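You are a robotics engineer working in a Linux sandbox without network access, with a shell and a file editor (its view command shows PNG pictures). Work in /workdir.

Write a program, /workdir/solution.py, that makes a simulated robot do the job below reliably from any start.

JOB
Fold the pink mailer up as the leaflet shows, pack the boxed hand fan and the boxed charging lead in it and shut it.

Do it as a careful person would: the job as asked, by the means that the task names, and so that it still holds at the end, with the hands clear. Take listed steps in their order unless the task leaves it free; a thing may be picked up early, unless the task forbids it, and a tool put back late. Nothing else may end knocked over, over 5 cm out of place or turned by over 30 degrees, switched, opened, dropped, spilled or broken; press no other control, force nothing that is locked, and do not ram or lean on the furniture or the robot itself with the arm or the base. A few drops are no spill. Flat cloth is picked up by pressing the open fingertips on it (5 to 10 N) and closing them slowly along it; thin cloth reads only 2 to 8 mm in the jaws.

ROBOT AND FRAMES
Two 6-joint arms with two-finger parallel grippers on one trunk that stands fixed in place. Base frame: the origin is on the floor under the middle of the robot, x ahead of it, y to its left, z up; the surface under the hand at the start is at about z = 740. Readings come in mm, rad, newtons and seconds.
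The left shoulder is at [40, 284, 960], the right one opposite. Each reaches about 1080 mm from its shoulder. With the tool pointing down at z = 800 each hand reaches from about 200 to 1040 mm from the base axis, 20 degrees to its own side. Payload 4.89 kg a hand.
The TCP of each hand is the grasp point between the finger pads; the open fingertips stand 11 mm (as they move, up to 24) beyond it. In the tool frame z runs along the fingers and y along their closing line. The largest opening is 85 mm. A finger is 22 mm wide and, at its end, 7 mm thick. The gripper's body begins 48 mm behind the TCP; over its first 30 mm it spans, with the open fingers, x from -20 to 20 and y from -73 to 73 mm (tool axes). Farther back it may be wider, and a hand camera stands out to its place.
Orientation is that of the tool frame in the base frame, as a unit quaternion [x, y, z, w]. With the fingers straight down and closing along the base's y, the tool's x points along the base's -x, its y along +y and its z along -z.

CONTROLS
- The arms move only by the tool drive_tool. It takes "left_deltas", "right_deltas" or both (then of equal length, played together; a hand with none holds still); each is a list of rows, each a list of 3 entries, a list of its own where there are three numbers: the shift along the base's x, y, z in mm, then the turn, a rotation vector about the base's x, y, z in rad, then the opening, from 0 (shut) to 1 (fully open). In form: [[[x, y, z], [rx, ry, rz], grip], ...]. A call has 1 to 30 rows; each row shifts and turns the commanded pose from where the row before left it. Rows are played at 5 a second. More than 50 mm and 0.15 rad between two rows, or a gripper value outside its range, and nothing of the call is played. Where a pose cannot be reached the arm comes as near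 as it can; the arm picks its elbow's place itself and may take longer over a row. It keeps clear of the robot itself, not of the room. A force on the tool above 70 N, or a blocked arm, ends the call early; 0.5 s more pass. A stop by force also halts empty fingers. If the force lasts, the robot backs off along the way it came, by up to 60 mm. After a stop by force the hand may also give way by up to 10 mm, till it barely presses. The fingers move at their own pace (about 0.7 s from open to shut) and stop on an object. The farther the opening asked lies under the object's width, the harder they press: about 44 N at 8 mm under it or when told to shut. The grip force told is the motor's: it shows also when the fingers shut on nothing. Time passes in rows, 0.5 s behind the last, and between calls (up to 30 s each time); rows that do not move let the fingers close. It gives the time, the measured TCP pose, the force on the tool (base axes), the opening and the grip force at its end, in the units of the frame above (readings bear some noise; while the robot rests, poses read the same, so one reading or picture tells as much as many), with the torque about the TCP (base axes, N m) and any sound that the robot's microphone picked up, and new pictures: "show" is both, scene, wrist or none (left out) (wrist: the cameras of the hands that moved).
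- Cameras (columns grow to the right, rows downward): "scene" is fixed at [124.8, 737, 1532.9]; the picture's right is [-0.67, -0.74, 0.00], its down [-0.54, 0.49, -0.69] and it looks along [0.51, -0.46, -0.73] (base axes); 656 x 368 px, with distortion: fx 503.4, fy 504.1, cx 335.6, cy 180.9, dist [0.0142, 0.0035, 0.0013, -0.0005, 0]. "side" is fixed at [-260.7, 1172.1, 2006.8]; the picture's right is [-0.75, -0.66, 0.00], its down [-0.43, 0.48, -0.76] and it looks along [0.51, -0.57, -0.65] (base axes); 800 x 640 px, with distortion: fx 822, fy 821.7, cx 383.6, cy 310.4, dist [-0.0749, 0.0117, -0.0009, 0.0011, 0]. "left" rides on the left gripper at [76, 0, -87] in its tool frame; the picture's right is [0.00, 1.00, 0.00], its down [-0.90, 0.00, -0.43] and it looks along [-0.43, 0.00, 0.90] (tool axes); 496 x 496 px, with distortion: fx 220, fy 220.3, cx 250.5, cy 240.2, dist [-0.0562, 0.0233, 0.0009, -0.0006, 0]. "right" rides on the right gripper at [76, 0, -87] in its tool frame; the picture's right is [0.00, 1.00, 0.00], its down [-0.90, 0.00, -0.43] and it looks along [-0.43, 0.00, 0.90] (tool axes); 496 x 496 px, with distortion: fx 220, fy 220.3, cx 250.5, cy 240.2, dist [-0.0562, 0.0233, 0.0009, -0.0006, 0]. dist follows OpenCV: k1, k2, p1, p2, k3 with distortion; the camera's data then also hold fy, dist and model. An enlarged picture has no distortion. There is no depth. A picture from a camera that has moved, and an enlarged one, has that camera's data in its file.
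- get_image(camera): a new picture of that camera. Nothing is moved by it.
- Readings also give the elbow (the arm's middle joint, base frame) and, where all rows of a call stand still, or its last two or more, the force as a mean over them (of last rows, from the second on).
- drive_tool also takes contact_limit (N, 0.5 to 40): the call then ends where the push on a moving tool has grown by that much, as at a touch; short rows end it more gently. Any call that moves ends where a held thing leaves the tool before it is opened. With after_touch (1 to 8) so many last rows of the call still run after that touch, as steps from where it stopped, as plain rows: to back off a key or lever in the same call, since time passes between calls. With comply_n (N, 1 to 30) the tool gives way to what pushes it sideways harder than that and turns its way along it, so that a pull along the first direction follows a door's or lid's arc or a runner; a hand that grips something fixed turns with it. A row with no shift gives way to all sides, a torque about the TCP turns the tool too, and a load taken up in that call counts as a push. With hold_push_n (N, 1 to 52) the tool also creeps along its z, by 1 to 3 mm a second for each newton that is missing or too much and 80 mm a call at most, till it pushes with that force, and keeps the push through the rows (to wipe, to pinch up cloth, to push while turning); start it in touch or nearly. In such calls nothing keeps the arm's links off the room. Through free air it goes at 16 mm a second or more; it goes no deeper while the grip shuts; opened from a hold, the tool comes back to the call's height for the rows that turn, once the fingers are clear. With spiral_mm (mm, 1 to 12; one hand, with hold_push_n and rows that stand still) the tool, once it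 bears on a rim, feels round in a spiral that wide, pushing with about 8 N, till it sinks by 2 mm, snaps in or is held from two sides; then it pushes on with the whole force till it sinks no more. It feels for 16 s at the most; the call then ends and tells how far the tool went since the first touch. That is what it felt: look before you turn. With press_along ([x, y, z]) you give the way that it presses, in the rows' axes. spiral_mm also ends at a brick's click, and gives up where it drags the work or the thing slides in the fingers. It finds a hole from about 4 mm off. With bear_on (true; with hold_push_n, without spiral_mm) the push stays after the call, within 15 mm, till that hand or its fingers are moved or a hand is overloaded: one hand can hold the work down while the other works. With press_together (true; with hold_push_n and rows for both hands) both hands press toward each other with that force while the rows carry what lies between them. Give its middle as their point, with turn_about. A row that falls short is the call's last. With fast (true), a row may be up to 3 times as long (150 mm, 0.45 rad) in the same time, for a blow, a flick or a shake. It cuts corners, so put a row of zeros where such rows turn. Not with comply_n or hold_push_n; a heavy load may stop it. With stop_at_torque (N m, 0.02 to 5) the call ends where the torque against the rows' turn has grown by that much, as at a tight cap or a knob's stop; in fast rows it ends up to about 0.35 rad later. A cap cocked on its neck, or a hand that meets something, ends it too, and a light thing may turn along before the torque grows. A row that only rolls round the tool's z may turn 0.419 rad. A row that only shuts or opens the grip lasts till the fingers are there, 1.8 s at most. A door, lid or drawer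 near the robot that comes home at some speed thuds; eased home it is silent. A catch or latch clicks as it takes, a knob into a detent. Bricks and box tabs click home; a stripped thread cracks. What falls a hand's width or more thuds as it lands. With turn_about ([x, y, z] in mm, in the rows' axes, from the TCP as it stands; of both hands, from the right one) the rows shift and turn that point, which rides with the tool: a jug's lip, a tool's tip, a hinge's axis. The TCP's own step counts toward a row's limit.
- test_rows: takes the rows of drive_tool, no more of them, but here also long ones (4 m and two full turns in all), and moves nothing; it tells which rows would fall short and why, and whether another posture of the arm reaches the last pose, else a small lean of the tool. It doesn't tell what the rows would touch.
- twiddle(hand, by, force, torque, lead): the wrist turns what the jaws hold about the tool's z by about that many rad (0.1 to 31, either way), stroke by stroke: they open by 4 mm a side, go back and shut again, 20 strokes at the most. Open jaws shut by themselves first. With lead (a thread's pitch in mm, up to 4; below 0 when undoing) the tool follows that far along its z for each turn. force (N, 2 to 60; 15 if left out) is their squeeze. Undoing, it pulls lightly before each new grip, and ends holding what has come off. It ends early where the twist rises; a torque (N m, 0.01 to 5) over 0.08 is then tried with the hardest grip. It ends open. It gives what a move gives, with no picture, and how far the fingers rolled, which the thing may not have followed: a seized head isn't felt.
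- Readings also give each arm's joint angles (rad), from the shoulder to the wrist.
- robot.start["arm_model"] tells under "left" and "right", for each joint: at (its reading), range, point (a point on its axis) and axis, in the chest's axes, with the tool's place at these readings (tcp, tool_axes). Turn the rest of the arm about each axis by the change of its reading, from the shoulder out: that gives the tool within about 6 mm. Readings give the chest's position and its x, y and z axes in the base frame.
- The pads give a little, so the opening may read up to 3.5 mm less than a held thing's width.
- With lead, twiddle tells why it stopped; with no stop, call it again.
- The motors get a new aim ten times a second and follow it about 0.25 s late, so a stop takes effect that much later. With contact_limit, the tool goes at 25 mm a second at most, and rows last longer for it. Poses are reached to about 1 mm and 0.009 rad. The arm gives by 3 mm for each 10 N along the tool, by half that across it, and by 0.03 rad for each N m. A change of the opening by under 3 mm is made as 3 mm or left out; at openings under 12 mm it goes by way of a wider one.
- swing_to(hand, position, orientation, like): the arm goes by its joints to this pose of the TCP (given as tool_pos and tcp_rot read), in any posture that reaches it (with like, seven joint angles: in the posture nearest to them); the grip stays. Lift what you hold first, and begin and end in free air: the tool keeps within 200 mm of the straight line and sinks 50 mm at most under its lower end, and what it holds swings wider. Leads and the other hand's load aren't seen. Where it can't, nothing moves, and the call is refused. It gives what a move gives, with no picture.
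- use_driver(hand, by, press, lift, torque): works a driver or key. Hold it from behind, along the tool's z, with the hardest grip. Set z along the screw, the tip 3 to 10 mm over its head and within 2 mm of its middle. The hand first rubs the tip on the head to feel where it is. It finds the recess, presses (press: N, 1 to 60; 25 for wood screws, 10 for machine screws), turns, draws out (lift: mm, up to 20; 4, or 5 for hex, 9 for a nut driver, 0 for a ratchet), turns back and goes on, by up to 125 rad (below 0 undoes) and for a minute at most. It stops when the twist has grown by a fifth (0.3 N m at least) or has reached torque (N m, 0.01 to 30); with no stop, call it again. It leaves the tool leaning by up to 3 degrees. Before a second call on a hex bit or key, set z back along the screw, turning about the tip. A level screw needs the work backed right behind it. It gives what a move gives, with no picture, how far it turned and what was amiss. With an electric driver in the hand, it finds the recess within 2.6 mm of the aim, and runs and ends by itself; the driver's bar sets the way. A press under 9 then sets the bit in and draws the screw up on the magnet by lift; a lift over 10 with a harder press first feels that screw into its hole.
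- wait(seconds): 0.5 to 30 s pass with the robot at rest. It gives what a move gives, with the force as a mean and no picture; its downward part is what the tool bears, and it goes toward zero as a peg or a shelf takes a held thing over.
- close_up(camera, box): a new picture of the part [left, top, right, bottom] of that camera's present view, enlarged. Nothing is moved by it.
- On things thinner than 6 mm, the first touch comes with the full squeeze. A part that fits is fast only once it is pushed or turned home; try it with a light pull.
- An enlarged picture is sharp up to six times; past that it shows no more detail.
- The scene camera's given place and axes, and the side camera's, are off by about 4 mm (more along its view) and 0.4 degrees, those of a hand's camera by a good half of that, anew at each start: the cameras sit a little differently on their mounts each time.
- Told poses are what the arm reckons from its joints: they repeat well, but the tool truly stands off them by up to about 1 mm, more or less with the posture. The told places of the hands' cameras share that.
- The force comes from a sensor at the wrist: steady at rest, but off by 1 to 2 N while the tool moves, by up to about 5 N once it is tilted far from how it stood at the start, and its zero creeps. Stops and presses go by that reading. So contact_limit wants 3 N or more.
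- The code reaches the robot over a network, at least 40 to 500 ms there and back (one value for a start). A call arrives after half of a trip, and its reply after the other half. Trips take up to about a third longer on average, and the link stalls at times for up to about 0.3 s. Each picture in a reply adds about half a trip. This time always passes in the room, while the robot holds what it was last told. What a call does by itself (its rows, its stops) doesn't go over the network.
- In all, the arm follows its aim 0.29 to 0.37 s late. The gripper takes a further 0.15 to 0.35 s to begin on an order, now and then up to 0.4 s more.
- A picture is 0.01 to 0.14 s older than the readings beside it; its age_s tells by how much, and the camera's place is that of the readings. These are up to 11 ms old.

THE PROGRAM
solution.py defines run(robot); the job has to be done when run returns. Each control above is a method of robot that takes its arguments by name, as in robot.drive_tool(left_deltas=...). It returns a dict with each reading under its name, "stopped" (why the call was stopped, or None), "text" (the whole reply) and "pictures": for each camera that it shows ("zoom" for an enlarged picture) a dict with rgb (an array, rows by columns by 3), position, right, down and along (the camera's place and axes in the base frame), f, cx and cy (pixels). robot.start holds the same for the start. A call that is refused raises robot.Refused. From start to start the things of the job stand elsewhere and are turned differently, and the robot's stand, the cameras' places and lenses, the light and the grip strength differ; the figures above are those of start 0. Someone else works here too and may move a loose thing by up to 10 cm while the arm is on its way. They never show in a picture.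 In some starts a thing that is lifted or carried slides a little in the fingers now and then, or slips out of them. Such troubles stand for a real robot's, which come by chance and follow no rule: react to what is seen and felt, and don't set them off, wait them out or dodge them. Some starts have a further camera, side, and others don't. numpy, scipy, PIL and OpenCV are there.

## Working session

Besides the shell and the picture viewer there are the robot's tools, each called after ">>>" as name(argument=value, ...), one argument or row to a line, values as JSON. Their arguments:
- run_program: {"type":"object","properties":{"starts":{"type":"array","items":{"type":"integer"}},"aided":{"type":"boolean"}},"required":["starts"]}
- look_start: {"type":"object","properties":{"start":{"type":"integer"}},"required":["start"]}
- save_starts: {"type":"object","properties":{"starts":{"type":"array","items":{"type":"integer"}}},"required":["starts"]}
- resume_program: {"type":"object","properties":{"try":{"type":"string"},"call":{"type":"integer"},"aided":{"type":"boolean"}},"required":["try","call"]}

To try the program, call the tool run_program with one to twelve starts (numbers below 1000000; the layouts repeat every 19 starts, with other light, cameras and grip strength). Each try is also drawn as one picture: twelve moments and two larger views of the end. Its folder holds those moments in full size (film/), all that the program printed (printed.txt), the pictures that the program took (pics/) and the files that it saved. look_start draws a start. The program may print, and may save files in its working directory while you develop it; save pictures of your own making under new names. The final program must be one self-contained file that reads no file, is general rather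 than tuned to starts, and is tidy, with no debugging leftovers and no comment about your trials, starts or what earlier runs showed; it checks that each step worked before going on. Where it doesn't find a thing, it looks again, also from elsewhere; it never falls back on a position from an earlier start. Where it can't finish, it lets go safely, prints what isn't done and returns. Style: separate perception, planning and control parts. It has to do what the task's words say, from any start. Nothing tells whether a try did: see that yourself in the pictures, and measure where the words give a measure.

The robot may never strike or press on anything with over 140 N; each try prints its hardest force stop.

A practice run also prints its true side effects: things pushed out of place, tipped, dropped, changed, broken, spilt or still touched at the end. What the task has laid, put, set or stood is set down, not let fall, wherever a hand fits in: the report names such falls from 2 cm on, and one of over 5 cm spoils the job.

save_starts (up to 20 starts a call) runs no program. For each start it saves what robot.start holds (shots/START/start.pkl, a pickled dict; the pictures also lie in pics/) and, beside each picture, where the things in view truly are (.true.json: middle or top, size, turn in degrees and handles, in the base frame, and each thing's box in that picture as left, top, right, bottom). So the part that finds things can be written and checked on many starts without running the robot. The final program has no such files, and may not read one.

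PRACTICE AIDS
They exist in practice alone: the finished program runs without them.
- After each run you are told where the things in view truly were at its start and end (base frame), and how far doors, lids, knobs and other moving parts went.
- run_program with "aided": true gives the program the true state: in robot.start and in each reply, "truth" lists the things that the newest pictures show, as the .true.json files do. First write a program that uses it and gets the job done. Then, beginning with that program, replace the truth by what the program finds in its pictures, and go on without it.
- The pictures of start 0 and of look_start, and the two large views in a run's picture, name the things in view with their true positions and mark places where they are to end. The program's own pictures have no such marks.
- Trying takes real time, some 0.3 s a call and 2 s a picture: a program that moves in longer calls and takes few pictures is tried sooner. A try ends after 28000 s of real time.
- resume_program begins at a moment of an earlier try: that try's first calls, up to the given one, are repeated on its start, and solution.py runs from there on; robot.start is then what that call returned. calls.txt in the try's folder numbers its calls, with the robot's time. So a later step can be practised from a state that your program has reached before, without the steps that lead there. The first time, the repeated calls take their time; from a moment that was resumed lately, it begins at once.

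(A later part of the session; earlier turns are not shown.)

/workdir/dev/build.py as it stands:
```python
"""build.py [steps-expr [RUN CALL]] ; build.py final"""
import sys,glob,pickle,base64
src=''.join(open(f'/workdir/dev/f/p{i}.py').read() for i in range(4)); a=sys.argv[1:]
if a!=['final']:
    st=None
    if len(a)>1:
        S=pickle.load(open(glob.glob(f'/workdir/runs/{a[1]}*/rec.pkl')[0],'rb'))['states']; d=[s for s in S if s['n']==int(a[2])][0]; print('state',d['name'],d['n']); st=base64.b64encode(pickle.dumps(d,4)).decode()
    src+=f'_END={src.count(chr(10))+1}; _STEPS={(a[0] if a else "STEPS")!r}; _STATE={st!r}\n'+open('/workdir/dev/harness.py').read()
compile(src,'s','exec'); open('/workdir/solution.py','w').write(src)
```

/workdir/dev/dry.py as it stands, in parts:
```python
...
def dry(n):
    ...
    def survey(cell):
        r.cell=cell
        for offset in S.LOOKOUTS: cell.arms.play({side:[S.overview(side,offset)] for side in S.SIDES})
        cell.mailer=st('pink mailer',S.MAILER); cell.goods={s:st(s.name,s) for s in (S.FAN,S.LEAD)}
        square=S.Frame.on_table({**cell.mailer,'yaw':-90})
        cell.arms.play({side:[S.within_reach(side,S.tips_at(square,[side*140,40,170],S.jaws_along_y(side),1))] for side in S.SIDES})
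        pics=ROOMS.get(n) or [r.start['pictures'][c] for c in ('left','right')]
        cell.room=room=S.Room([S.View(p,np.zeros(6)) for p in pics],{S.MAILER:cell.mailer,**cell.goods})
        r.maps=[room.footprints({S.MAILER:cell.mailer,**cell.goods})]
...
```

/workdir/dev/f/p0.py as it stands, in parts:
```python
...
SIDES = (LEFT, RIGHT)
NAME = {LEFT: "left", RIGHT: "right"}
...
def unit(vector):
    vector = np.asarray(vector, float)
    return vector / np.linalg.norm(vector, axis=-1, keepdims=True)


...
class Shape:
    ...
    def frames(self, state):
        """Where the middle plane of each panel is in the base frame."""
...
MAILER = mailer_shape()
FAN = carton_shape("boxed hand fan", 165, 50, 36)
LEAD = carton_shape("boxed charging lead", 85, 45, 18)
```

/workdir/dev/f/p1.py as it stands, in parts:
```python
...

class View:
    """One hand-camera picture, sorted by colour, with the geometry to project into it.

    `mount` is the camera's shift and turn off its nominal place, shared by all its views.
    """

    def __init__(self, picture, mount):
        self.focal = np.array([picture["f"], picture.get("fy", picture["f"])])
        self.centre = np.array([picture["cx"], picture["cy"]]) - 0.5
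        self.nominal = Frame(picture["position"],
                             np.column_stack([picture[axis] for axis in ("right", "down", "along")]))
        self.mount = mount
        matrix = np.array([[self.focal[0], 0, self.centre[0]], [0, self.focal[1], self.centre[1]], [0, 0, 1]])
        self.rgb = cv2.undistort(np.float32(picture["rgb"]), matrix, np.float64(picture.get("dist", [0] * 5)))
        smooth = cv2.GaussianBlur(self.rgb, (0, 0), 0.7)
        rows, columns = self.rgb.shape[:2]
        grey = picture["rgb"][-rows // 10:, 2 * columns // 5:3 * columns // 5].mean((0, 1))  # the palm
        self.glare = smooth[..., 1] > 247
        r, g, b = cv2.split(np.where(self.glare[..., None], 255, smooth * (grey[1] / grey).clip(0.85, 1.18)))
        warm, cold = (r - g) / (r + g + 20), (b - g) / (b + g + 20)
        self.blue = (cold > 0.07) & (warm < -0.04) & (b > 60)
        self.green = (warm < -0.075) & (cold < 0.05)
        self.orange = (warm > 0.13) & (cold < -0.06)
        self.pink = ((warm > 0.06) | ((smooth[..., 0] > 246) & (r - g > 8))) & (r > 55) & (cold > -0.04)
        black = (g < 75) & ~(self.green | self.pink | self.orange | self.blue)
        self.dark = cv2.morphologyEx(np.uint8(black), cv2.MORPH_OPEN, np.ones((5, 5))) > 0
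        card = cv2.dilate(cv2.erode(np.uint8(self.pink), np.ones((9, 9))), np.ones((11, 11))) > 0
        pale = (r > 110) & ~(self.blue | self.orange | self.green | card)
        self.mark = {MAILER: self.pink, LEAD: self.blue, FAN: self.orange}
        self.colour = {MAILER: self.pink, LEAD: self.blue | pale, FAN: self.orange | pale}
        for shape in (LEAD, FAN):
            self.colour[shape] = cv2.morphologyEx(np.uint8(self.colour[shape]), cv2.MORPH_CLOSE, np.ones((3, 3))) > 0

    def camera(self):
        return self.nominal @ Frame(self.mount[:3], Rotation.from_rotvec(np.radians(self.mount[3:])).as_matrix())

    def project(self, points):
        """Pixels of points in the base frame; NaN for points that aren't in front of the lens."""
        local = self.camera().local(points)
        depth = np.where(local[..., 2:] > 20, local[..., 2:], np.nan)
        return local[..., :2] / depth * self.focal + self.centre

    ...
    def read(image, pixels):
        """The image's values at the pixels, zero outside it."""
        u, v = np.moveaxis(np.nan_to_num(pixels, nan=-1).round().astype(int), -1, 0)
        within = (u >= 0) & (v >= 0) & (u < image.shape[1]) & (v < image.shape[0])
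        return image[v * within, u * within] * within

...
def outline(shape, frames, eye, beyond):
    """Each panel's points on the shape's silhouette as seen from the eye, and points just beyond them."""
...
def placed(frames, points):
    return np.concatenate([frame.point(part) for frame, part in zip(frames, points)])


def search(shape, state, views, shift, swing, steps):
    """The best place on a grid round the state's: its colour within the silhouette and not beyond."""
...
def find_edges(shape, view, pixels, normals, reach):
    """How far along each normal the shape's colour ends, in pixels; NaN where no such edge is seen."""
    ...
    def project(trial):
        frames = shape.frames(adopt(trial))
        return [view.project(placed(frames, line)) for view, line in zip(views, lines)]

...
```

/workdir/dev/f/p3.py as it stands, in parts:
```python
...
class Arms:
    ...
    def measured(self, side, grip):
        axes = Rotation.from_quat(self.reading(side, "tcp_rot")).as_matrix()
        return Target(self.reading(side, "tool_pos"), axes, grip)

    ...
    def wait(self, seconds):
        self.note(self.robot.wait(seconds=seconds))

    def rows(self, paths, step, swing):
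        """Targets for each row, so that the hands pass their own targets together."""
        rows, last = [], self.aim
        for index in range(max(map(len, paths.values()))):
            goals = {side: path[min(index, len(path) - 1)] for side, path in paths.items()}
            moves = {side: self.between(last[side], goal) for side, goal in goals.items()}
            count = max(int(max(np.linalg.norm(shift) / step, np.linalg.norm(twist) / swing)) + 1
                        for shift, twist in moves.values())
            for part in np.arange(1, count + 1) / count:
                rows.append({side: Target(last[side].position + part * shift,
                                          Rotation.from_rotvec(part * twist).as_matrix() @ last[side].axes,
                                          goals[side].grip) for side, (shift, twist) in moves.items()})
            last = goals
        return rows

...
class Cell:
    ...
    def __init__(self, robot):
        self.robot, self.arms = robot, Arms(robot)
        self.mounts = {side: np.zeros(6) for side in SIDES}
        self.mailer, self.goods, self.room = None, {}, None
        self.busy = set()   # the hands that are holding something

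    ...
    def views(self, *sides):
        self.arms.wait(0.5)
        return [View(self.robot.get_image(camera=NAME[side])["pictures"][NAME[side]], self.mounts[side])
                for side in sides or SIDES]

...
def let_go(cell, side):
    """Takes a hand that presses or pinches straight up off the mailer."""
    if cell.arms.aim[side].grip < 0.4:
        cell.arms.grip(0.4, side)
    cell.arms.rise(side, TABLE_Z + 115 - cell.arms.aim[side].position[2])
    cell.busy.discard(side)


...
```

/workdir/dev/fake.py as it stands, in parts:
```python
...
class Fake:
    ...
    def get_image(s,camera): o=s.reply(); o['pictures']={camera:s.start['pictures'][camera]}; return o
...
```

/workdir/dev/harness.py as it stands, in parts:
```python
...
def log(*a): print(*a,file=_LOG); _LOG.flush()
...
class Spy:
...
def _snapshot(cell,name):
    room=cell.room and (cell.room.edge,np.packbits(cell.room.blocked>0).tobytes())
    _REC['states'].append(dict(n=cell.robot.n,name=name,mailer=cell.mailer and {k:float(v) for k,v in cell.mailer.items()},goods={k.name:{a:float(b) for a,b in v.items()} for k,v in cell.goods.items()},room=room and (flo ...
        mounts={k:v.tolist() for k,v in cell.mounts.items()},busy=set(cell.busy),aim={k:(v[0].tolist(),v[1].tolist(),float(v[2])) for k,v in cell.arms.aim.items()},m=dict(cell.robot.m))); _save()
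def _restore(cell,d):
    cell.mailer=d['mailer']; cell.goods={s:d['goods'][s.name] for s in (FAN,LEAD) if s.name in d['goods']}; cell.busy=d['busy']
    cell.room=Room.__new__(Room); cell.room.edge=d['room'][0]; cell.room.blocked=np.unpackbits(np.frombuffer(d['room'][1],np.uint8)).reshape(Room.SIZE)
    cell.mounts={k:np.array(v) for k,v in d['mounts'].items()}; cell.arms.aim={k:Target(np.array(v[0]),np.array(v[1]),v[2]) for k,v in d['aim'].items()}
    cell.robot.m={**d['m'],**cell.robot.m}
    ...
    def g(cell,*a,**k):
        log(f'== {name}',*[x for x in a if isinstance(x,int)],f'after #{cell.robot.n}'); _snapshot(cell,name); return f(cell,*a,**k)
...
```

```bash
cd /workdir; cat > dev/lg.sh <<'E'
# lg.sh RUNGLOB [from [to]]
f=$(ls -d /workdir/runs/$1* | tail -1)/log.txt
awk -v a=${2:-0} -v b=${3:-9999} '/^#/{n=substr($1,2)+0} n>=a&&n<=b' $f | sed -E 's/ +/ /g; s/\[ /[/g' | cut -c1-${W:-220}
E
bash dev/lg.sh 042
```

```text
== find the mailer after #0
#1 2 survey:788 L[-134 3 370][0 0 0]g85 R[285 18 371][1 0 0]g85 x=672 y=166 yaw=-92 z=741 fan[630 -183 758 29 0] lead[839 -143 749 -35 0]
#5 10 survey:794 L[-137 39 170][0 0 1]g85 R[143 49 170][0 0 0]g85 
== fold the front wall up after #8
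#9 14 fold_front_wall:922 L[-139 -35 190][0 0 0]g85 
#10 15 approach:779 R[51 80 69][1 0 0]g85 
 look#13 approach:780 x1 n262 s0.59 [0.3 -0. -0.2] 0.1s
#14 19 hold_down:811 R[51 80 9][1 0 0]g85 
#15 20 hold_down:812 R[50 80 7][5 -9 34]g86 
#16 23 approach:779 L[-40 -104 93][0 0 -1]g85 
#20 27 look:773 L[-41 -104 142][0 0 0]g85 
 look#23 approach:780 x4 n174 s0.59 [0.6 -0.3 -0.2] 1.0s
#24 31 feel_height:860 L[-39 -104 6][0 -1 0]g85 
#25 34 feel_height:861 L[-39 -103 3][-1 0 1]g85 
#26 36 pry:890 L[-41 -98 2][1 -7 3]g86 
#27 37 pry:893 L[-41 -98 2][0 -13 4]g86 
#28 39 pry:894 L[-41 -78 53][-3 -10 3]g86 F=43
#29 41 pry:895 L[-41 -106 6][0 -1 0]g85 F=16
#30 45 fold_front_wall:933 L[-40 24 35][-1 -14 14]g86 lF=-21 F=145 rF=-21
#31 53 fold_front_wall:934 lF=-36 F=149 rF=-36
#32 57 fold_front_wall:935 L[-140 -35 190][0 0 0]g85 lF=-17 F=88 rF=-17
 look#35 fold_front_wall:938 x1 n206 s0.58 [-0.3 0.4 -0.5] F=85/88 0.2s
#36 61 let_go:826 R[51 79 86][1 0 0]g85 
#37 63 fold_front_wall:941 R[270 -3 171][0 0 0]g85 
== make room to fold after #37
#38 66 approach:779 L[-41 -67 110][0 0 0]g51 
 look#41 approach:780 x1 n355 s0.81 [0.1 0.1 -0.4] 0.1s
#42 70 slide:844 L[-41 -66 51][0 0 1]g51 
#43 72 pinch:832 L[-41 -66 48][0 0 0]g3 F=90
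#44 75 slide:848 L[-41 -66 49][1 0 0]g3 x=605 y=200 yaw=-90
#45 77 let_go:825 L[-41 -67 49][1 0 0]g34 F=88
#46 79 let_go:826 L[-41 -66 92][0 0 -1]g34 
 look#49 slide:851 x1 n354 s0.81 [0.2 -0.4 -0.2] 0.1s
== fold the back wall up after #49
#50 82 approach:779 R[216 -1 52][1 0 1]g85 
 look#53 approach:780 x1 n291 s0.85 [0. 0.1 -0.3] 0.1s
#54 86 hold_down:811 R[215 -1 5][1 -8 34]g86 
#55 88 hold_down:812 R[215 -1 5][4 -6 36]g86 
#56 90 approach:779 L[30 304 94][1 0 0]g85 
 look#59 approach:780 x1 n165 s0.87 [0.2 0.5 -0.2] 0.1s
#60 94 feel_height:860 L[29 305 7][0 0 0]g85 
#61 97 feel_height:861 L[29 305 3][1 0 1]g85 
#62 99 pry:890 L[31 297 3][0 7 0]g85 
#63 100 pry:893 L[30 297 3][-1 11 0]g86 
#64 103 pry:894 L[32 270 77][0 0 0]g85 x=603 T=10
#65 104 pry:895 L[32 306 5][1 0 0]g85 
#66 106 fold_back_wall:965 L[32 305 3][0 -1 0]g85 
#67 107 fold_back_wall:966 L[32 296 3][0 0 1]g85 
#68 113 fold_back_wall:969 L[30 -111 217][1 2 2]g85 B=112 L=13 T=16
#69 116 fold_back_wall:970 L[30 -105 175][4 4 3]g0 B=125 L=11
#70 118 fold_back_wall:971 L[31 34 48][4 5 4]g0 B=127 L=5 T=13
#71 120 fold_back_wall:976 L[31 23 37][4 18 28]g0 lB=-9 B=142 rB=-9
#72 128 fold_back_wall:977 F=85 lB=-35 B=150 rB=-35 L=2
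#73 130 fold_back_wall:978 L[31 89 55][4 3 3]g0 lB=-15 B=90 rB=-15 L=5
#74 135 fold_back_wall:979 L[-138 -32 189][-1 -1 0]g85 
 look#77 fold_back_wall:981 x1 n195 s0.73 [-0.1 0.3 0.1] B=90/90? L=4/5 F=84/85? 0.5s
== fold the ears in after #77
== fold_ears -1 after #77
#78 140 fold_ears:1000 L[-223 -20 109][0 -1 -1]g0 
#79 142 fold_ears:1003 L[-148 122 14][-1 -1 -1]g0 
#80 145 fold_ears:1004 L[-90 19 13][-2 -1 -2]g0 lB=120 B=91
#81 147 fold_ears:1006 L[-193 4 39][0 -1 -2]g0 lB=61
#82 149 fold_ears:1003 L[-148 -122 13][-1 -1 -1]g0 
#83 152 fold_ears:1004 L[-92 -21 17][-6 -11 10]g0 lF=118 F=87 lB=75 B=83
#84 154 fold_ears:1006 L[-193 -5 39][-1 -1 -2]g0 lF=60 lB=61
#85 156 fold_ears:1007 L[-198 4 41][-1 -1 -2]g73 
#86 160 fold_ears:1008 L[-55 3 41][-2 -1 2]g73 lF=158 F=84 lB=152 B=73
#87 166 fold_ears:1009 
#88 170 fold_ears:1010 L[-54 3 32][-1 -1 -1]g0 x=606 lF=93 F=88 lB=89
#89 172 fold_ears:1011 L[-137 -38 176][0 0 0]g0 
 look#92 fold_ears:1013 x1 n175 s0.92 [-0.1 0.2 -0.3] B=72/72? L=5/5 F=88/88? lB=91/89 lF=90/93 0.5s
#93 176 approach:779 L[-213 0 68][-1 -1 0]g85 
 look#96 approach:780 x1 n141 s0.73 [-0.2 0.4 -0.3] 0.1s
#97 180 hold_down:811 L[-213 1 8][0 0 0]g85 
#98 182 hold_down:812 L[-213 1 6][4 -7 35]g86 
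#99 184 let_go:826 R[215 -2 90][1 -1 0]g85 
== fold_ears 1 after #99
#100 186 fold_ears:1000 R[225 -22 96][0 0 0]g0 
#101 188 fold_ears:1003 R[155 122 7][11 -1 14]g0 
#102 191 fold_ears:1004 R[134 72 9][1 0 0]g0 x=579 y=216 yaw=-97 B=63 rB=30 !! {'stopped': 'stopped in row 11 (left hand): the force on the tool passed its limit at 70 N (the readings are from after the stop); the comman
#103 192 clear_hands:1387 L[-203 5 5][-2 -1 4]g86 
#104 195 clear_hands:1389 L[-221 0 109][0 0 0]g85 x=577 y=222 B=66 rB=22
#105 198 clear_hands:1387 R[137 83 10][1 0 -1]g17 x=575 yaw=-100 B=70
#106 200 clear_hands:1389 R[184 91 101][1 0 0]g17 rB=17
```

```bash
cd /workdir; cat > dev/vl.py <<'E'
"""vl.py RUN CALL.. : overlay of looks / sights"""
import pickle,glob,sys,json
from PIL import Image
exec(''.join(open(f'/workdir/dev/f/p{i}.py').read() for i in range(4)))
np.set_printoptions(precision=1,suppress=True,linewidth=200)
def pic(d,n,c):
    p=json.load(open(f'{d}/pics/{n:03d}_{c}.json')); p['rgb']=np.array(Image.open(f'{d}/pics/{n:03d}_{c}.png').convert('RGB')); return p
def load(d,L): return [View(pic(d,n,c),L['mounts'][-1 if c=='left' else 1].copy()) for n,c in L['shots']]
def cls(v):
    o=np.full(v.rgb.shape,170,np.uint8)
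    for m,c in ((v.colour[FAN],(255,255,255)),(v.dark,(0,0,0)),(v.green,(0,120,0)),(v.pink,(255,120,200)),(v.blue,(0,60,255)),(v.orange,(255,140,0))): o[m]=c
    return o
def draw(v,shape,state,classes=False):
    im=cls(v) if classes else np.uint8(v.rgb.clip(0,255)).copy()
    if state is None: return im
    fr=shape.frames(state); P=v.project(placed(fr,outline(shape,fr,v.camera().origin,4))); n=unit(P[:,1]-P[:,0]); e=find_edges(shape,v,P[:,0],n,3)
    for p,x in zip(P[:,0],e):
        if np.isfinite(p[0]) and np.abs(p).max()<2000: cv2.circle(im,tuple(int(a) for a in p.round()),1,(0,0,255) if abs(x)<1.5 else (255,255,0),-1)
    return im
def sheet(ims,nx=4,path='/workdir/pics/a.png',size=None):
    nx=min(nx,len(ims))
    if size: ims=[cv2.resize(i,(size,size),interpolation=cv2.INTER_AREA) for i in ims]
    while len(ims)%nx: ims.append(0*ims[0])
    Image.fromarray(np.vstack([np.hstack(ims[i:i+nx]) for i in range(0,len(ims),nx)])).save(path)
if __name__=='__main__':
    d=sorted(glob.glob(f'/workdir/runs/{sys.argv[1]}*'))[-1]; R=pickle.load(open(d+'/rec.pkl','rb')); ims=[]
    for a in sys.argv[2:]:
        L=[l for l in R['looks']+R['sights'] if any(n==int(a.strip('c')) for n,_ in l['shots'])][0]; shape={FAN.name:FAN,LEAD.name:LEAD}.get(L.get('shape'),MAILER)
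        L=dict(L,shots=[s for s in L['shots'] if 0<=int(a.strip('c'))-s[0]<2])
        ims+=[draw(v,shape,L['after'],'c' in a) for v in load(d,L)]
    sheet(ims,size=400 if len(ims)>2 else None)
E
python3 dev/vl.py 042 20 20c 35 92
```

```text
Traceback (most recent call last):
  File "/workdir/dev/vl.py", line 28, in <module>
    L=[l for l in R['looks']+R['sights'] if any(n==int(a.strip('c')) for n,_ in l['shots'])][0]; shape={FAN.name:FAN,LEAD.name:LEAD}.get(L.get('shape'),MAILER)
      ~~~~~~~~~~~~~~~~~~~~~~~~~~~~~~~~~~~~~~~~~~~~~~~~~~~~~~~~~~~~~~~~~~~~~~~~~~~~~~~~~~~~~~^^^
IndexError: list index out of range
```

View /workdir/pics/a.png

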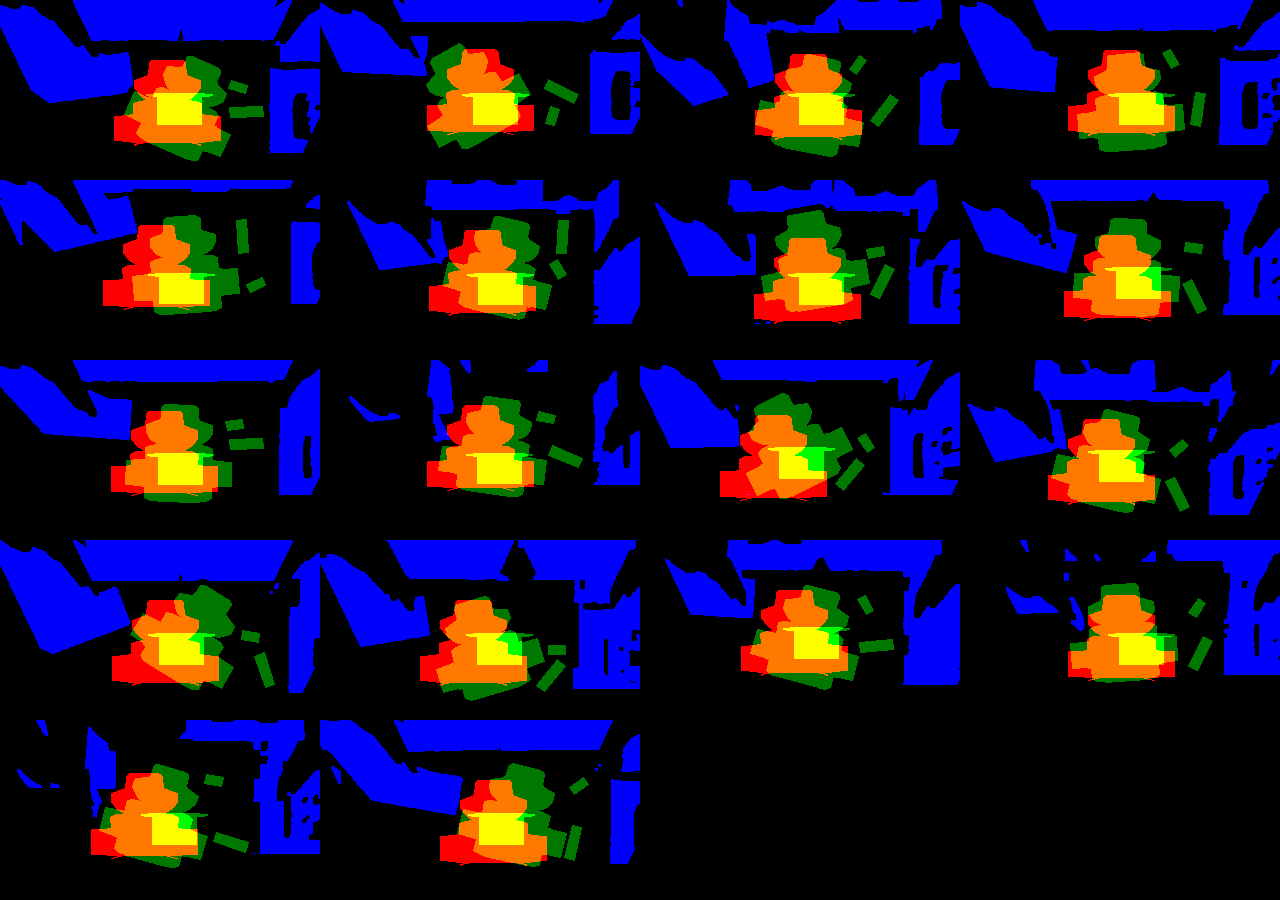

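```bash
cd /workdir; rm pics/a.png; python3 dev/vl.py 042 19 19c 35 92
```

```text
Traceback (most recent call last):
  File "/workdir/dev/vl.py", line 30, in <module>
    ims+=[draw(v,shape,L['after'],'c' in a) for v in load(d,L)]
                                                     ~~~~^^^^^
  File "/workdir/dev/vl.py", line 8, in load
    def load(d,L): return [View(pic(d,n,c),L['mounts'][-1 if c=='left' else 1].copy()) for n,c in L['shots']]
                                ~~~^^^^^^^
  File "/workdir/dev/vl.py", line 7, in pic
    p=json.load(open(f'{d}/pics/{n:03d}_{c}.json')); p['rgb']=np.array(Image.open(f'{d}/pics/{n:03d}_{c}.png').convert('RGB')); return p
                ~~~~^^^^^^^^^^^^^^^^^^^^^^^^^^^^^^
FileNotFoundError: [Errno 2] No such file or directory: '/workdir/runs/042_start5/pics/018_left.json'
```

View /workdir/pics/a.png

```text
The path /workdir/pics/a.png does not exist. Please provide a valid path.
```

```bash
cd /workdir; ls runs/042*/pics | grep png | tr '\n' ' '; sed -n 15,24p runs/042*/calls.txt; ls -la runs/042*
```

```text
000_left.png 000_right.png 000_scene.png 000_side.png 003_left.png 004_right.png 008_left.png 009_right.png 014_left.png 015_right.png 021_left.png 022_right.png 026_left.png 027_right.png 042_left.png 043_right.png 049_left.png 050_right.png 059_left.png 060_right.png 064_left.png 065_right.png 071_left.png 072_right.png 095_left.png 096_right.png 113_left.png 114_right.png 118_left.png 119_right.png 15 20.5 s drive_tool
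16 23.0 s drive_tool
17 24.3 s wait
18 24.5 s get_image
19 25.0 s get_image
20 27.3 s drive_tool
21 28.6 s wait
22 28.8 s get_image
23 29.3 s get_image
24 31.4 s drive_tool
total 1316
drwxr-xr-x  4 agent agent    4096 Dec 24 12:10 .
drwxr-xr-x 50 agent agent    4096 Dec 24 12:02 ..
-rw-r--r--  1 agent agent    2141 Jan  1  1970 calls.txt
drwxr-xr-x  2 agent agent    4096 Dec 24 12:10 film
-rw-r--r--  1 agent agent 1171726 Jan  1  1970 film.png
-rw-r--r--  1 agent agent    4827 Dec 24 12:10 log.txt
drwxr-xr-x  2 agent agent    4096 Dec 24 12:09 pics
-rw-r--r--  1 agent agent     333 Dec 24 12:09 printed.txt
-rw-r--r--  1 agent agent   60478 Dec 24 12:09 rec.pkl
-rw-r--r--  1 agent agent   74058 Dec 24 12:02 solution.py
```

```bash
cd /workdir; python3 - <<'E'
s=open('dev/vl.py').read()
s=s.replace("""    p=json.load(open(f'{d}/pics/{n:03d}_{c}.json')); p['rgb']=np.array(Image.open(f'{d}/pics/{n:03d}_{c}.png').convert('RGB')); return p""",
"""    G=[int(l.split()[0]) for l in open(d+'/calls.txt') if 'get_image' in l]; F=sorted(glob.glob(d+'/pics/*.png'),key=lambda f:int(f.split('/')[-1].split('_')[0]))
    f=F[G.index(n)-len(G)]; assert c in f.split('/')[-1],(f,n,c)
    p=json.load(open(f[:-3]+'json')); p['rgb']=np.array(Image.open(f).convert('RGB')); return p""")
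open('dev/vl.py','w').write(s)
E
python3 dev/vl.py 042 19 19c 35 92
```

```text
(no output)
```

View /workdir/pics/a.png

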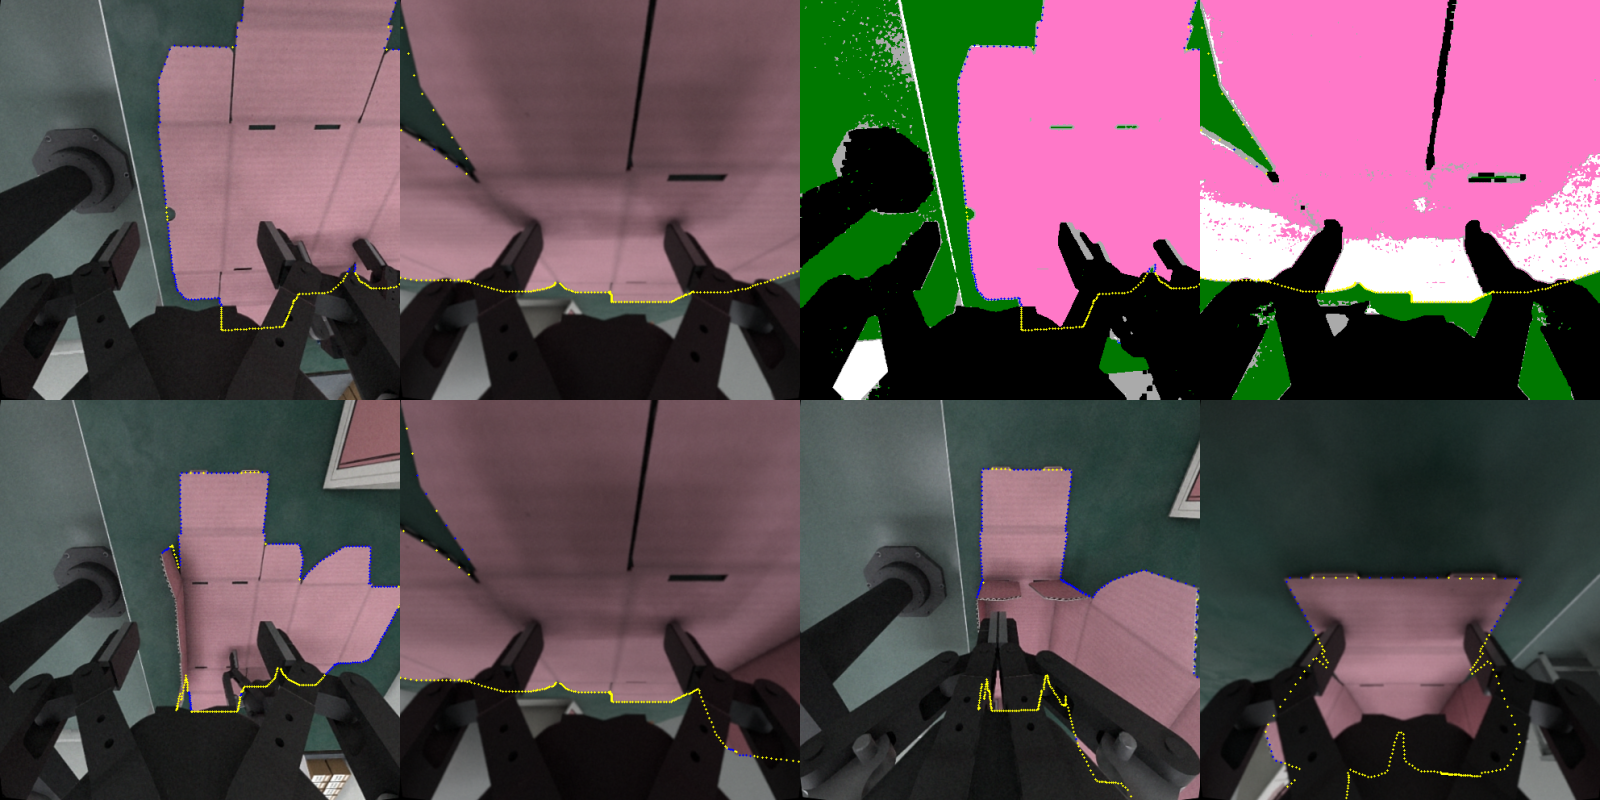

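```bash
cd /workdir; python3 - <<'E'
import glob,numpy as np
from PIL import Image
np.set_printoptions(precision=2,suppress=True,linewidth=200)
for d in ['042_start5']+[x.split('/')[-1] for x in sorted(glob.glob('runs/041*'))]:
  for c in ('left','right'):
    o=[]
    for f in sorted(glob.glob(f'runs/{d}/pics/*{c}.png'))[:9]:
        a=np.array(Image.open(f).convert('RGB')).astype(float); g=a[-49:,198:297].mean((0,1)); o.append(f'{g[0]/g[1]:.2f},{g[2]/g[1]:.2f}({g[1]:.0f})')
    print(d[-7:],c[0],*o)
E
```

```text
_start5 l 0.96,1.03(27) 0.98,1.03(26) 0.99,0.97(28) 0.97,0.98(29) 1.08,1.01(25) 1.04,0.99(27) 0.99,0.98(26) 1.06,1.00(27) 1.04,1.00(27)
_start5 r 0.96,1.03(18) 0.94,1.05(16) 0.99,1.01(18) 1.25,1.08(14) 1.30,1.08(13) 1.31,1.08(13) 1.35,1.10(10) 0.97,1.02(18) 0.97,1.02(17)
start19 l 1.04,0.96(24) 1.07,0.94(29) 1.10,0.91(32)
start19 r 1.07,0.93(25) 1.08,0.92(26) 1.11,0.90(26) 1.52,0.95(18)
start20 l 1.00,1.01(22) 1.03,1.01(24) 1.00,0.96(20)
start20 r 0.97,0.97(18) 1.00,0.98(20) 1.02,0.94(28) 1.37,1.01(20)
start22 l 1.00,0.92(18) 1.03,0.93(21) 1.02,0.88(23)
start22 r 1.05,0.87(19) 1.06,0.87(21) 1.10,0.85(21) 1.41,0.88(17)
start23 l 0.95,0.93(16) 1.01,0.92(21) 1.01,0.87(23)
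start23 r 0.92,0.98(20) 0.93,0.99(22) 0.97,0.95(26) 1.28,0.99(13)
start28 l 0.99,1.00(24) 1.03,0.98(21) 1.04,0.93(23)
start28 r 0.91,1.06(26) 0.91,1.05(31) 0.95,1.03(29) 1.22,1.09(19)
start30 l 0.94,0.98(26) 0.96,0.98(24)
start30 r 0.82,1.05(22) 0.83,1.05(24)
start32 l 0.96,1.00(26) 0.97,0.99(29) 1.01,0.95(36)
start32 r 1.00,0.96(33) 0.99,0.97(34) 1.01,0.93(29) 1.39,0.98(20)
start37 l 1.01,0.95(29) 1.02,0.96(29) 1.06,0.91(34)
start37 r 0.97,1.01(24) 0.97,1.01(29) 0.99,0.99(27) 1.36,1.05(17)
```

```bash
cd /workdir/dev; cat > ed.py <<'E'
import glob
def rep(a,b,files=None,n=1):
    F=[f for f in (files or sorted(glob.glob('/workdir/dev/f/p[0-9].py'))) if a in open(f).read()]
    assert len(F)==1,(len(F),a); s=open(F[0]).read(); assert n==0 or s.count(a)==n,(s.count(a),a); open(F[0],'w').write(s.replace(a,b))
def redef(name,new):
    """replace a top-level def/class"""
    import re
    for f in sorted(glob.glob('/workdir/dev/f/p[0-9].py')):
        s=open(f).read(); m=re.search(rf'^(def|class) {name}\b.*?(?=\n\n\n\S|\n\Z)',s,re.S|re.M)
        if m: open(f,'w').write(s[:m.start()]+new.strip('\n')+s[m.end():] if new else s[:m.start()]+s[m.end()+3:]); return
    assert 0,name
E
python3 - <<'E'
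from ed import *
rep('''class View:
    """One hand-camera picture, sorted by colour, with the geometry to project into it.

    `mount` is the camera's shift and turn off its nominal place, shared by all its views.
    """

    def __init__(self, picture, mount):''','''def white_balance(picture):
    """Gains that make the gripper's palm grey. Take them high up, where the card doesn't light it."""
    rows, columns = picture["rgb"].shape[:2]
    palm = picture["rgb"][-rows // 10:, 2 * columns // 5:3 * columns // 5].mean((0, 1))
    return (palm[1] / palm).clip(0.85, 1.18)


class View:
    """One hand-camera picture, sorted by colour, with the geometry to project into it.

    `mount` is the camera's shift and turn off its nominal place, shared by all its views.
    """

    def __init__(self, picture, mount, gains):''')
rep('''        rows, columns = self.rgb.shape[:2]
        grey = picture["rgb"][-rows // 10:, 2 * columns // 5:3 * columns // 5].mean((0, 1))  # the palm
''','')
rep('smooth * (grey[1] / grey).clip(0.85, 1.18))','smooth * gains)')
rep('''        self.mounts = {side: np.zeros(6) for side in SIDES}
''','''        self.mounts, self.gains = {side: np.zeros(6) for side in SIDES}, {}
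''')
rep('''        return [View(self.robot.get_image(camera=NAME[side])["pictures"][NAME[side]], self.mounts[side])
                for side in sides or SIDES]''','''        pictures = {side: self.robot.get_image(camera=NAME[side])["pictures"][NAME[side]] for side in sides or SIDES}
        return [View(picture, self.mounts[side], self.gains.setdefault(side, white_balance(picture)))
                for side, picture in pictures.items()]''')
rep('''    def rows(self, paths''','''    def settle(self, side):
        """Takes a free hand's measured pose for the commanded one, which bearing down leaves unknown."""
        self.wait(0.5)
        self.aim[side] = self.measured(side, self.aim[side].grip)

    def rows(self, paths''')
rep('''    cell.busy.discard(side)''','''    cell.arms.settle(side)
    cell.busy.discard(side)''')
H=['harness.py']
rep("busy=set(cell.busy),","busy=set(cell.busy),gains={k:v.tolist() for k,v in cell.gains.items()},",H)
rep("cell.busy=d['busy']","cell.busy=d['busy']; cell.gains={k:np.array(v) for k,v in d['gains'].items()}",H)
rep("def load(d,L): return [View(pic(d,n,c),L['mounts'][-1 if c=='left' else 1].copy())","def gains(d,c):\n    g=pickle.load(open(d+'/rec.pkl','rb'))['states'][-1].get('gains')\n    return np.array(g[-1 if c=='left' else 1]) if g else white_balance(pic(d,3 if c=='left' else 4,c))\ndef load(d,L): return [View(pic(d,n,c),L['mounts'][-1 if c=='left' else 1].copy(),gains(d,c))",['vl.py'])
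rep("S.View(p,np.zeros(6))","S.View(p,np.zeros(6),S.white_balance(p))",['dry.py'])
E
python3 dry.py 4 | grep -v -e -box; python3 build.py
```

```text
layout 4 edge 560.0 [[674, 67, -86], [612, 195, -90], [647, 90, -90]] t 474 calls 221 
```

>>> run_program(
  starts=[4,11,13],
  aided=true,
)

```text
start 4: the program ran to its end; ended at 617 s after 315 calls; force stops 0; side effects: none; picture: runs/043_start4/film.png
truly, at the start (base frame, mm): pink mailer middle [674.0, 67.0, 741.0], turned -86.0 degrees; boxed hand fan middle [914.0, -215.0, 758.0], turned -177.0 degrees; pink mailer inside top [678.0, 67.0, 743.0], turned -86.0 degrees; boxed charging lead middle [673.0, -284.0, 749.0], turned 114.0 degrees; pink mailer left wall top middle [661.0, 253.0, 741.0], turned to 0.0 degrees (shut 90.0, open 0.0); pink mailer left outer wall middle [664.0, 213.0, 741.0], turned to -0.0 degrees (shut 90.0, open 0.0); pink mailer left inner wall middle [658.0, 294.0, 741.0], turned to 0.0 degrees (shut 90.0, open 0.0); pink mailer left back ear middle [767.0, 209.0, 741.0], turned to 0.0 degrees (shut 90.0, open 0.0); pink mailer left front ear middle [562.0, 195.0, 741.0], turned to -0.0 degrees (shut 90.0, open 0.0); pink mailer right front ear middle [581.0, -75.0, 741.0], turned to -0.0 degrees (shut 90.0, open 0.0); pink mailer right inner wall middle [690.0, -159.0, 741.0], turned to 0.0 degrees (shut 90.0, open 0.0); pink mailer right wall top middle [687.0, -119.0, 741.0], turned to 0.0 degrees (shut 90.0, open 0.0); pink mailer right outer wall middle [684.0, -79.0, 741.0], turned to -0.0 degrees (shut 90.0, open 0.0); pink mailer back wall middle [778.0, 74.0, 741.0], turned to -0.0 degrees (shut 90.0, open 0.0); pink mailer front wall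 middle [571.0, 60.0, 741.0], turned to 0.0 degrees (shut 90.0, open 0.0); pink mailer left lid wing middle [872.0, 207.0, 741.0], turned to 0.0 degrees (shut 90.0, open 0.0)
truly, at the end (base frame, mm): pink mailer middle [646.0, 87.0, 741.0], turned -91.0 degrees; pink mailer inside top [650.0, 87.0, 743.0], turned -91.0 degrees; boxed charging lead middle [678.0, 88.0, 752.0], turned 89.0 degrees; pink mailer right wall top middle [645.0, -18.0, 817.0], turned to 86.7 degrees (shut 90.0, open 0.0); pink mailer left wall top middle [647.0, 192.0, 817.0], turned to 88.7 degrees (shut 90.0, open 0.0); pink mailer right lid wing middle [645.0, -10.0, 787.0], turned to 89.2 degrees (shut 90.0, open 0.0); pink mailer left lid wing middle [647.0, 185.0, 787.0], turned to 89.2 degrees (shut 90.0, open 0.0); pink mailer left front ear middle [610.0, 193.0, 778.0], turned to 89.6 degrees (shut 90.0, open 0.0); pink mailer right outer wall middle [645.0, -21.0, 779.0], turned to 89.6 degrees (shut 90.0, open 0.0); pink mailer left outer wall middle [647.0, 196.0, 779.0], turned to 89.6 degrees (shut 90.0, open 0.0); pink mailer right inner wall middle [645.0, -14.0, 780.0], turned to 92.7 degrees (shut 90.0, open 0.0); pink mailer lid middle [646.0, 87.0, 815.0], turned to 90.1 degrees (shut 90.0, open 0.0); pink mailer left inner wall middle [647.0, 189.0, 780.0], turned to 90.8 degrees (shut 90.0, open 0.0); pink mailer left back ear middle [683.0, 192.0, 777.0], turned to 89.6 degrees (shut 90.0, open 0.0); pink mailer tuck flap middle [582.0, 88.0, 780.0], turned to 89.6 degrees (shut 90.0, open 0.0); pink mailer front wall middle [579.0, 88.0, 779.0], turned to 89.3 degrees (shut 90.0, open 0.0)
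truly, parts that move: pink mailer left wall top turns from 90 (shut) to 0 (open) degrees: 0 at the start, -0.8 to 99.5 on the way, 88.7 at the end; pink mailer left outer wall turns from 90 (shut) to 0 (open) degrees: -0 at the start, -0.9 to 90.3 on the way, 89.6 at the end; pink mailer left inner wall turns from 90 (shut) to 0 (open) degrees: 0 at the start, 0 to 99.9 on the way, 90.8 at the end; pink mailer left back ear turns from 90 (shut) to 0 (open) degrees: 0 at the start, -38.3 to 152.1 on the way, 89.6 at the end; pink mailer left front ear turns from 90 (shut) to 0 (open) degrees: -0 at the start, -37.3 to 156.4 on the way, 89.6 at the end; pink mailer right front ear turns from 90 (shut) to 0 (open) degrees: -0 at the start, -37.3 to 152.5 on the way, 89.6 at the end; pink mailer right inner wall turns from 90 (shut) to 0 (open) degrees: 0 at the start, 0 to 109.6 on the way, 92.7 at the end; pink mailer right wall top turns from 90 (shut) to 0 (open) degrees: 0 at the start, -0.9 to 99 on the way, 86.7 at the end
The mailer is folded, packed and shut.

start 11: the program ran to its end; ended at 677 s after 334 calls; force stops 0; side effects: none; picture: runs/043_start11/film.png
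truly, at the start (base frame, mm): pink mailer middle [691.0, 200.0, 741.0], turned -64.0 degrees; boxed hand fan middle [625.0, -52.0, 758.0], turned -40.0 degrees; pink mailer inside top [694.0, 202.0, 743.0], turned -64.0 degrees; boxed charging lead middle [784.0, -134.0, 749.0], turned -145.0 degrees; pink mailer left outer wall middle [628.0, 332.0, 741.0], turned to -0.0 degrees (shut 90.0, open 0.0); pink mailer left back ear middle [725.0, 366.0, 741.0], turned to 0.0 degrees (shut 90.0, open 0.0); pink mailer left wall top middle [610.0, 369.0, 741.0], turned to 0.0 degrees (shut 90.0, open 0.0); pink mailer left inner wall middle [593.0, 405.0, 741.0], turned to 0.0 degrees (shut 90.0, open 0.0); pink mailer back wall middle [785.0, 245.0, 741.0], turned to -0.0 degrees (shut 90.0, open 0.0); pink mailer left front ear middle [540.0, 278.0, 741.0], turned to -0.0 degrees (shut 90.0, open 0.0); pink mailer left lid wing middle [823.0, 403.0, 741.0], turned to 0.0 degrees (shut 90.0, open 0.0); electric cross screwdriver middle [663.0, -421.0, 899.0], turned 0.0 degrees; pink mailer front wall middle [597.0, 155.0, 741.0], turned to 0.0 degrees (shut 90.0, open 0.0); pink mailer lid middle [877.0, 289.0, 741.0], turned to -0.0 degrees (shut 90.0, open 0.0); way bar (green end pushed in: it drives in; red: o middle [663.0, -426.0, 848.0], slid to 5.0 (shut -5.0, open 5.0); pink mailer right front ear middle [656.0, 34.0, 741.0], turned to -0.0 degrees (shut 90.0, open 0.0)
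truly, at the end (base frame, mm): pink mailer middle [673.0, 182.0, 741.0], turned -90.0 degrees; boxed hand fan middle [644.0, 183.0, 761.0], turned -90.0 degrees; pink mailer inside top [677.0, 182.0, 743.0], turned -90.0 degrees; boxed charging lead middle [701.0, 182.0, 752.0], turned -90.0 degrees; pink mailer right wall top middle [674.0, 77.0, 817.0], turned to 86.2 degrees (shut 90.0, open 0.0); pink mailer left wall top middle [673.0, 287.0, 817.0], turned to 87.2 degrees (shut 90.0, open 0.0); pink mailer right lid wing middle [674.0, 85.0, 787.0], turned to 89.2 degrees (shut 90.0, open 0.0); pink mailer left lid wing middle [673.0, 280.0, 787.0], turned to 89.2 degrees (shut 90.0, open 0.0); pink mailer right front ear middle [637.0, 77.0, 778.0], turned to 89.6 degrees (shut 90.0, open 0.0); pink mailer left front ear middle [636.0, 287.0, 778.0], turned to 89.6 degrees (shut 90.0, open 0.0); pink mailer right outer wall middle [674.0, 74.0, 779.0], turned to 89.7 degrees (shut 90.0, open 0.0); pink mailer right inner wall middle [674.0, 81.0, 780.0], turned to 93.2 degrees (shut 90.0, open 0.0); pink mailer lid middle [674.0, 182.0, 815.0], turned to 90.4 degrees (shut 90.0, open 0.0); pink mailer left outer wall middle [673.0, 291.0, 779.0], turned to 89.6 degrees (shut 90.0, open 0.0); pink mailer left inner wall middle [673.0, 284.0, 780.0], turned to 92.2 degrees (shut 90.0, open 0.0); pink mailer right back ear middle [709.0, 77.0, 777.0], turned to 89.6 degrees (shut 90.0, open 0.0)
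truly, parts that move: pink mailer left outer wall turns from 90 (shut) to 0 (open) degrees: -0 at the start, -1.2 to 90.3 on the way, 89.6 at the end; pink mailer left back ear turns from 90 (shut) to 0 (open) degrees: 0 at the start, -39 to 150.7 on the way, 89.6 at the end; pink mailer left wall top turns from 90 (shut) to 0 (open) degrees: 0 at the start, -0.7 to 99.6 on the way, 87.2 at the end; pink mailer left inner wall turns from 90 (shut) to 0 (open) degrees: 0 at the start, 0 to 106 on the way, 92.2 at the end; pink mailer back wall turns from 90 (shut) to 0 (open) degrees: -0 at the start, -0 to 150.8 on the way, 91 at the end; pink mailer left front ear turns from 90 (shut) to 0 (open) degrees: -0 at the start, -28.8 to 153.9 on the way, 89.6 at the end; pink mailer left lid wing turns from 90 (shut) to 0 (open) degrees: 0 at the start, 0 to 96.2 on the way, 89.2 at the end; pink mailer front wall turns from 90 (shut) to 0 (open) degrees: 0 at the start, 0 to 147.5 on the way, 89.3 at the end
The mailer is folded, packed and shut.

start 13: the program ran to its end; ended at 633 s after 348 calls; force stops 0; side effects: none; picture: runs/043_start13/film.png
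truly, at the start (base frame, mm): pink mailer middle [641.0, 87.0, 741.0], turned -121.0 degrees; boxed hand fan middle [547.0, -326.0, 758.0], turned -161.0 degrees; pink mailer inside top [644.0, 85.0, 743.0], turned -121.0 degrees; boxed charging lead middle [715.0, -255.0, 749.0], turned 81.0 degrees; pink mailer left outer wall middle [716.0, 212.0, 741.0], turned to -0.0 degrees (shut 90.0, open 0.0); pink mailer left front ear middle [623.0, 256.0, 741.0], turned to -0.0 degrees (shut 90.0, open 0.0); pink mailer left wall top middle [737.0, 247.0, 741.0], turned to 0.0 degrees (shut 90.0, open 0.0); pink mailer left inner wall middle [758.0, 282.0, 741.0], turned to 0.0 degrees (shut 90.0, open 0.0); pink mailer left back ear middle [799.0, 150.0, 741.0], turned to 0.0 degrees (shut 90.0, open 0.0); pink mailer right inner wall middle [523.0, -107.0, 741.0], turned to 0.0 degrees (shut 90.0, open 0.0); pink mailer front wall middle [552.0, 141.0, 741.0], turned to 0.0 degrees (shut 90.0, open 0.0); pink mailer right wall top middle [544.0, -73.0, 741.0], turned to 0.0 degrees (shut 90.0, open 0.0); pink mailer right back ear middle [659.0, -82.0, 741.0], turned to 0.0 degrees (shut 90.0, open 0.0); pink mailer back wall middle [730.0, 33.0, 741.0], turned to -0.0 degrees (shut 90.0, open 0.0); pink mailer right outer wall middle [565.0, -38.0, 741.0], turned to -0.0 degrees (shut 90.0, open 0.0); pink mailer right lid wing middle [753.0, -127.0, 741.0], turned to 0.0 degrees (shut 90.0, open 0.0)
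truly, at the end (base frame, mm): pink mailer middle [643.0, 86.0, 741.0], turned -90.0 degrees; boxed hand fan middle [614.0, 86.0, 761.0], turned -91.0 degrees; pink mailer inside top [647.0, 86.0, 743.0], turned -90.0 degrees; pink mailer left wall top middle [643.0, 191.0, 817.0], turned to 88.6 degrees (shut 90.0, open 0.0); pink mailer right wall top middle [643.0, -19.0, 817.0], turned to 86.9 degrees (shut 90.0, open 0.0); pink mailer left lid wing middle [643.0, 183.0, 787.0], turned to 89.2 degrees (shut 90.0, open 0.0); pink mailer right lid wing middle [643.0, -12.0, 787.0], turned to 89.2 degrees (shut 90.0, open 0.0); pink mailer left front ear middle [606.0, 191.0, 778.0], turned to 89.6 degrees (shut 90.0, open 0.0); pink mailer right front ear middle [606.0, -19.0, 778.0], turned to 89.6 degrees (shut 90.0, open 0.0); pink mailer left outer wall middle [643.0, 194.0, 779.0], turned to 89.6 degrees (shut 90.0, open 0.0); pink mailer left inner wall middle [643.0, 187.0, 780.0], turned to 90.8 degrees (shut 90.0, open 0.0); pink mailer lid middle [643.0, 86.0, 815.0], turned to 90.0 degrees (shut 90.0, open 0.0); pink mailer right outer wall middle [643.0, -23.0, 779.0], turned to 89.6 degrees (shut 90.0, open 0.0); pink mailer right inner wall middle [643.0, -16.0, 780.0], turned to 92.5 degrees (shut 90.0, open 0.0); pink mailer left back ear middle [678.0, 191.0, 777.0], turned to 89.6 degrees (shut 90.0, open 0.0); pink mailer right back ear middle [679.0, -19.0, 777.0], turned to 89.6 degrees (shut 90.0, open 0.0)
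truly, parts that move: pink mailer left outer wall turns from 90 (shut) to 0 (open) degrees: -0 at the start, -0.6 to 90.3 on the way, 89.6 at the end; pink mailer left front ear turns from 90 (shut) to 0 (open) degrees: -0 at the start, -36.7 to 156.4 on the way, 89.6 at the end; pink mailer left wall top turns from 90 (shut) to 0 (open) degrees: 0 at the start, -0.8 to 99.4 on the way, 88.6 at the end; pink mailer left inner wall turns from 90 (shut) to 0 (open) degrees: 0 at the start, 0 to 100.8 on the way, 90.8 at the end; pink mailer left back ear turns from 90 (shut) to 0 (open) degrees: 0 at the start, -33.1 to 152.1 on the way, 89.6 at the end; pink mailer right inner wall turns from 90 (shut) to 0 (open) degrees: 0 at the start, 0 to 109 on the way, 92.5 at the end; pink mailer front wall turns from 90 (shut) to 0 (open) degrees: 0 at the start, 0 to 149.3 on the way, 89.3 at the end; pink mailer right wall top turns from 90 (shut) to 0 (open) degrees: 0 at the start, -0.8 to 99.3 on the way, 86.9 at the end
The mailer is folded, packed and shut.
```

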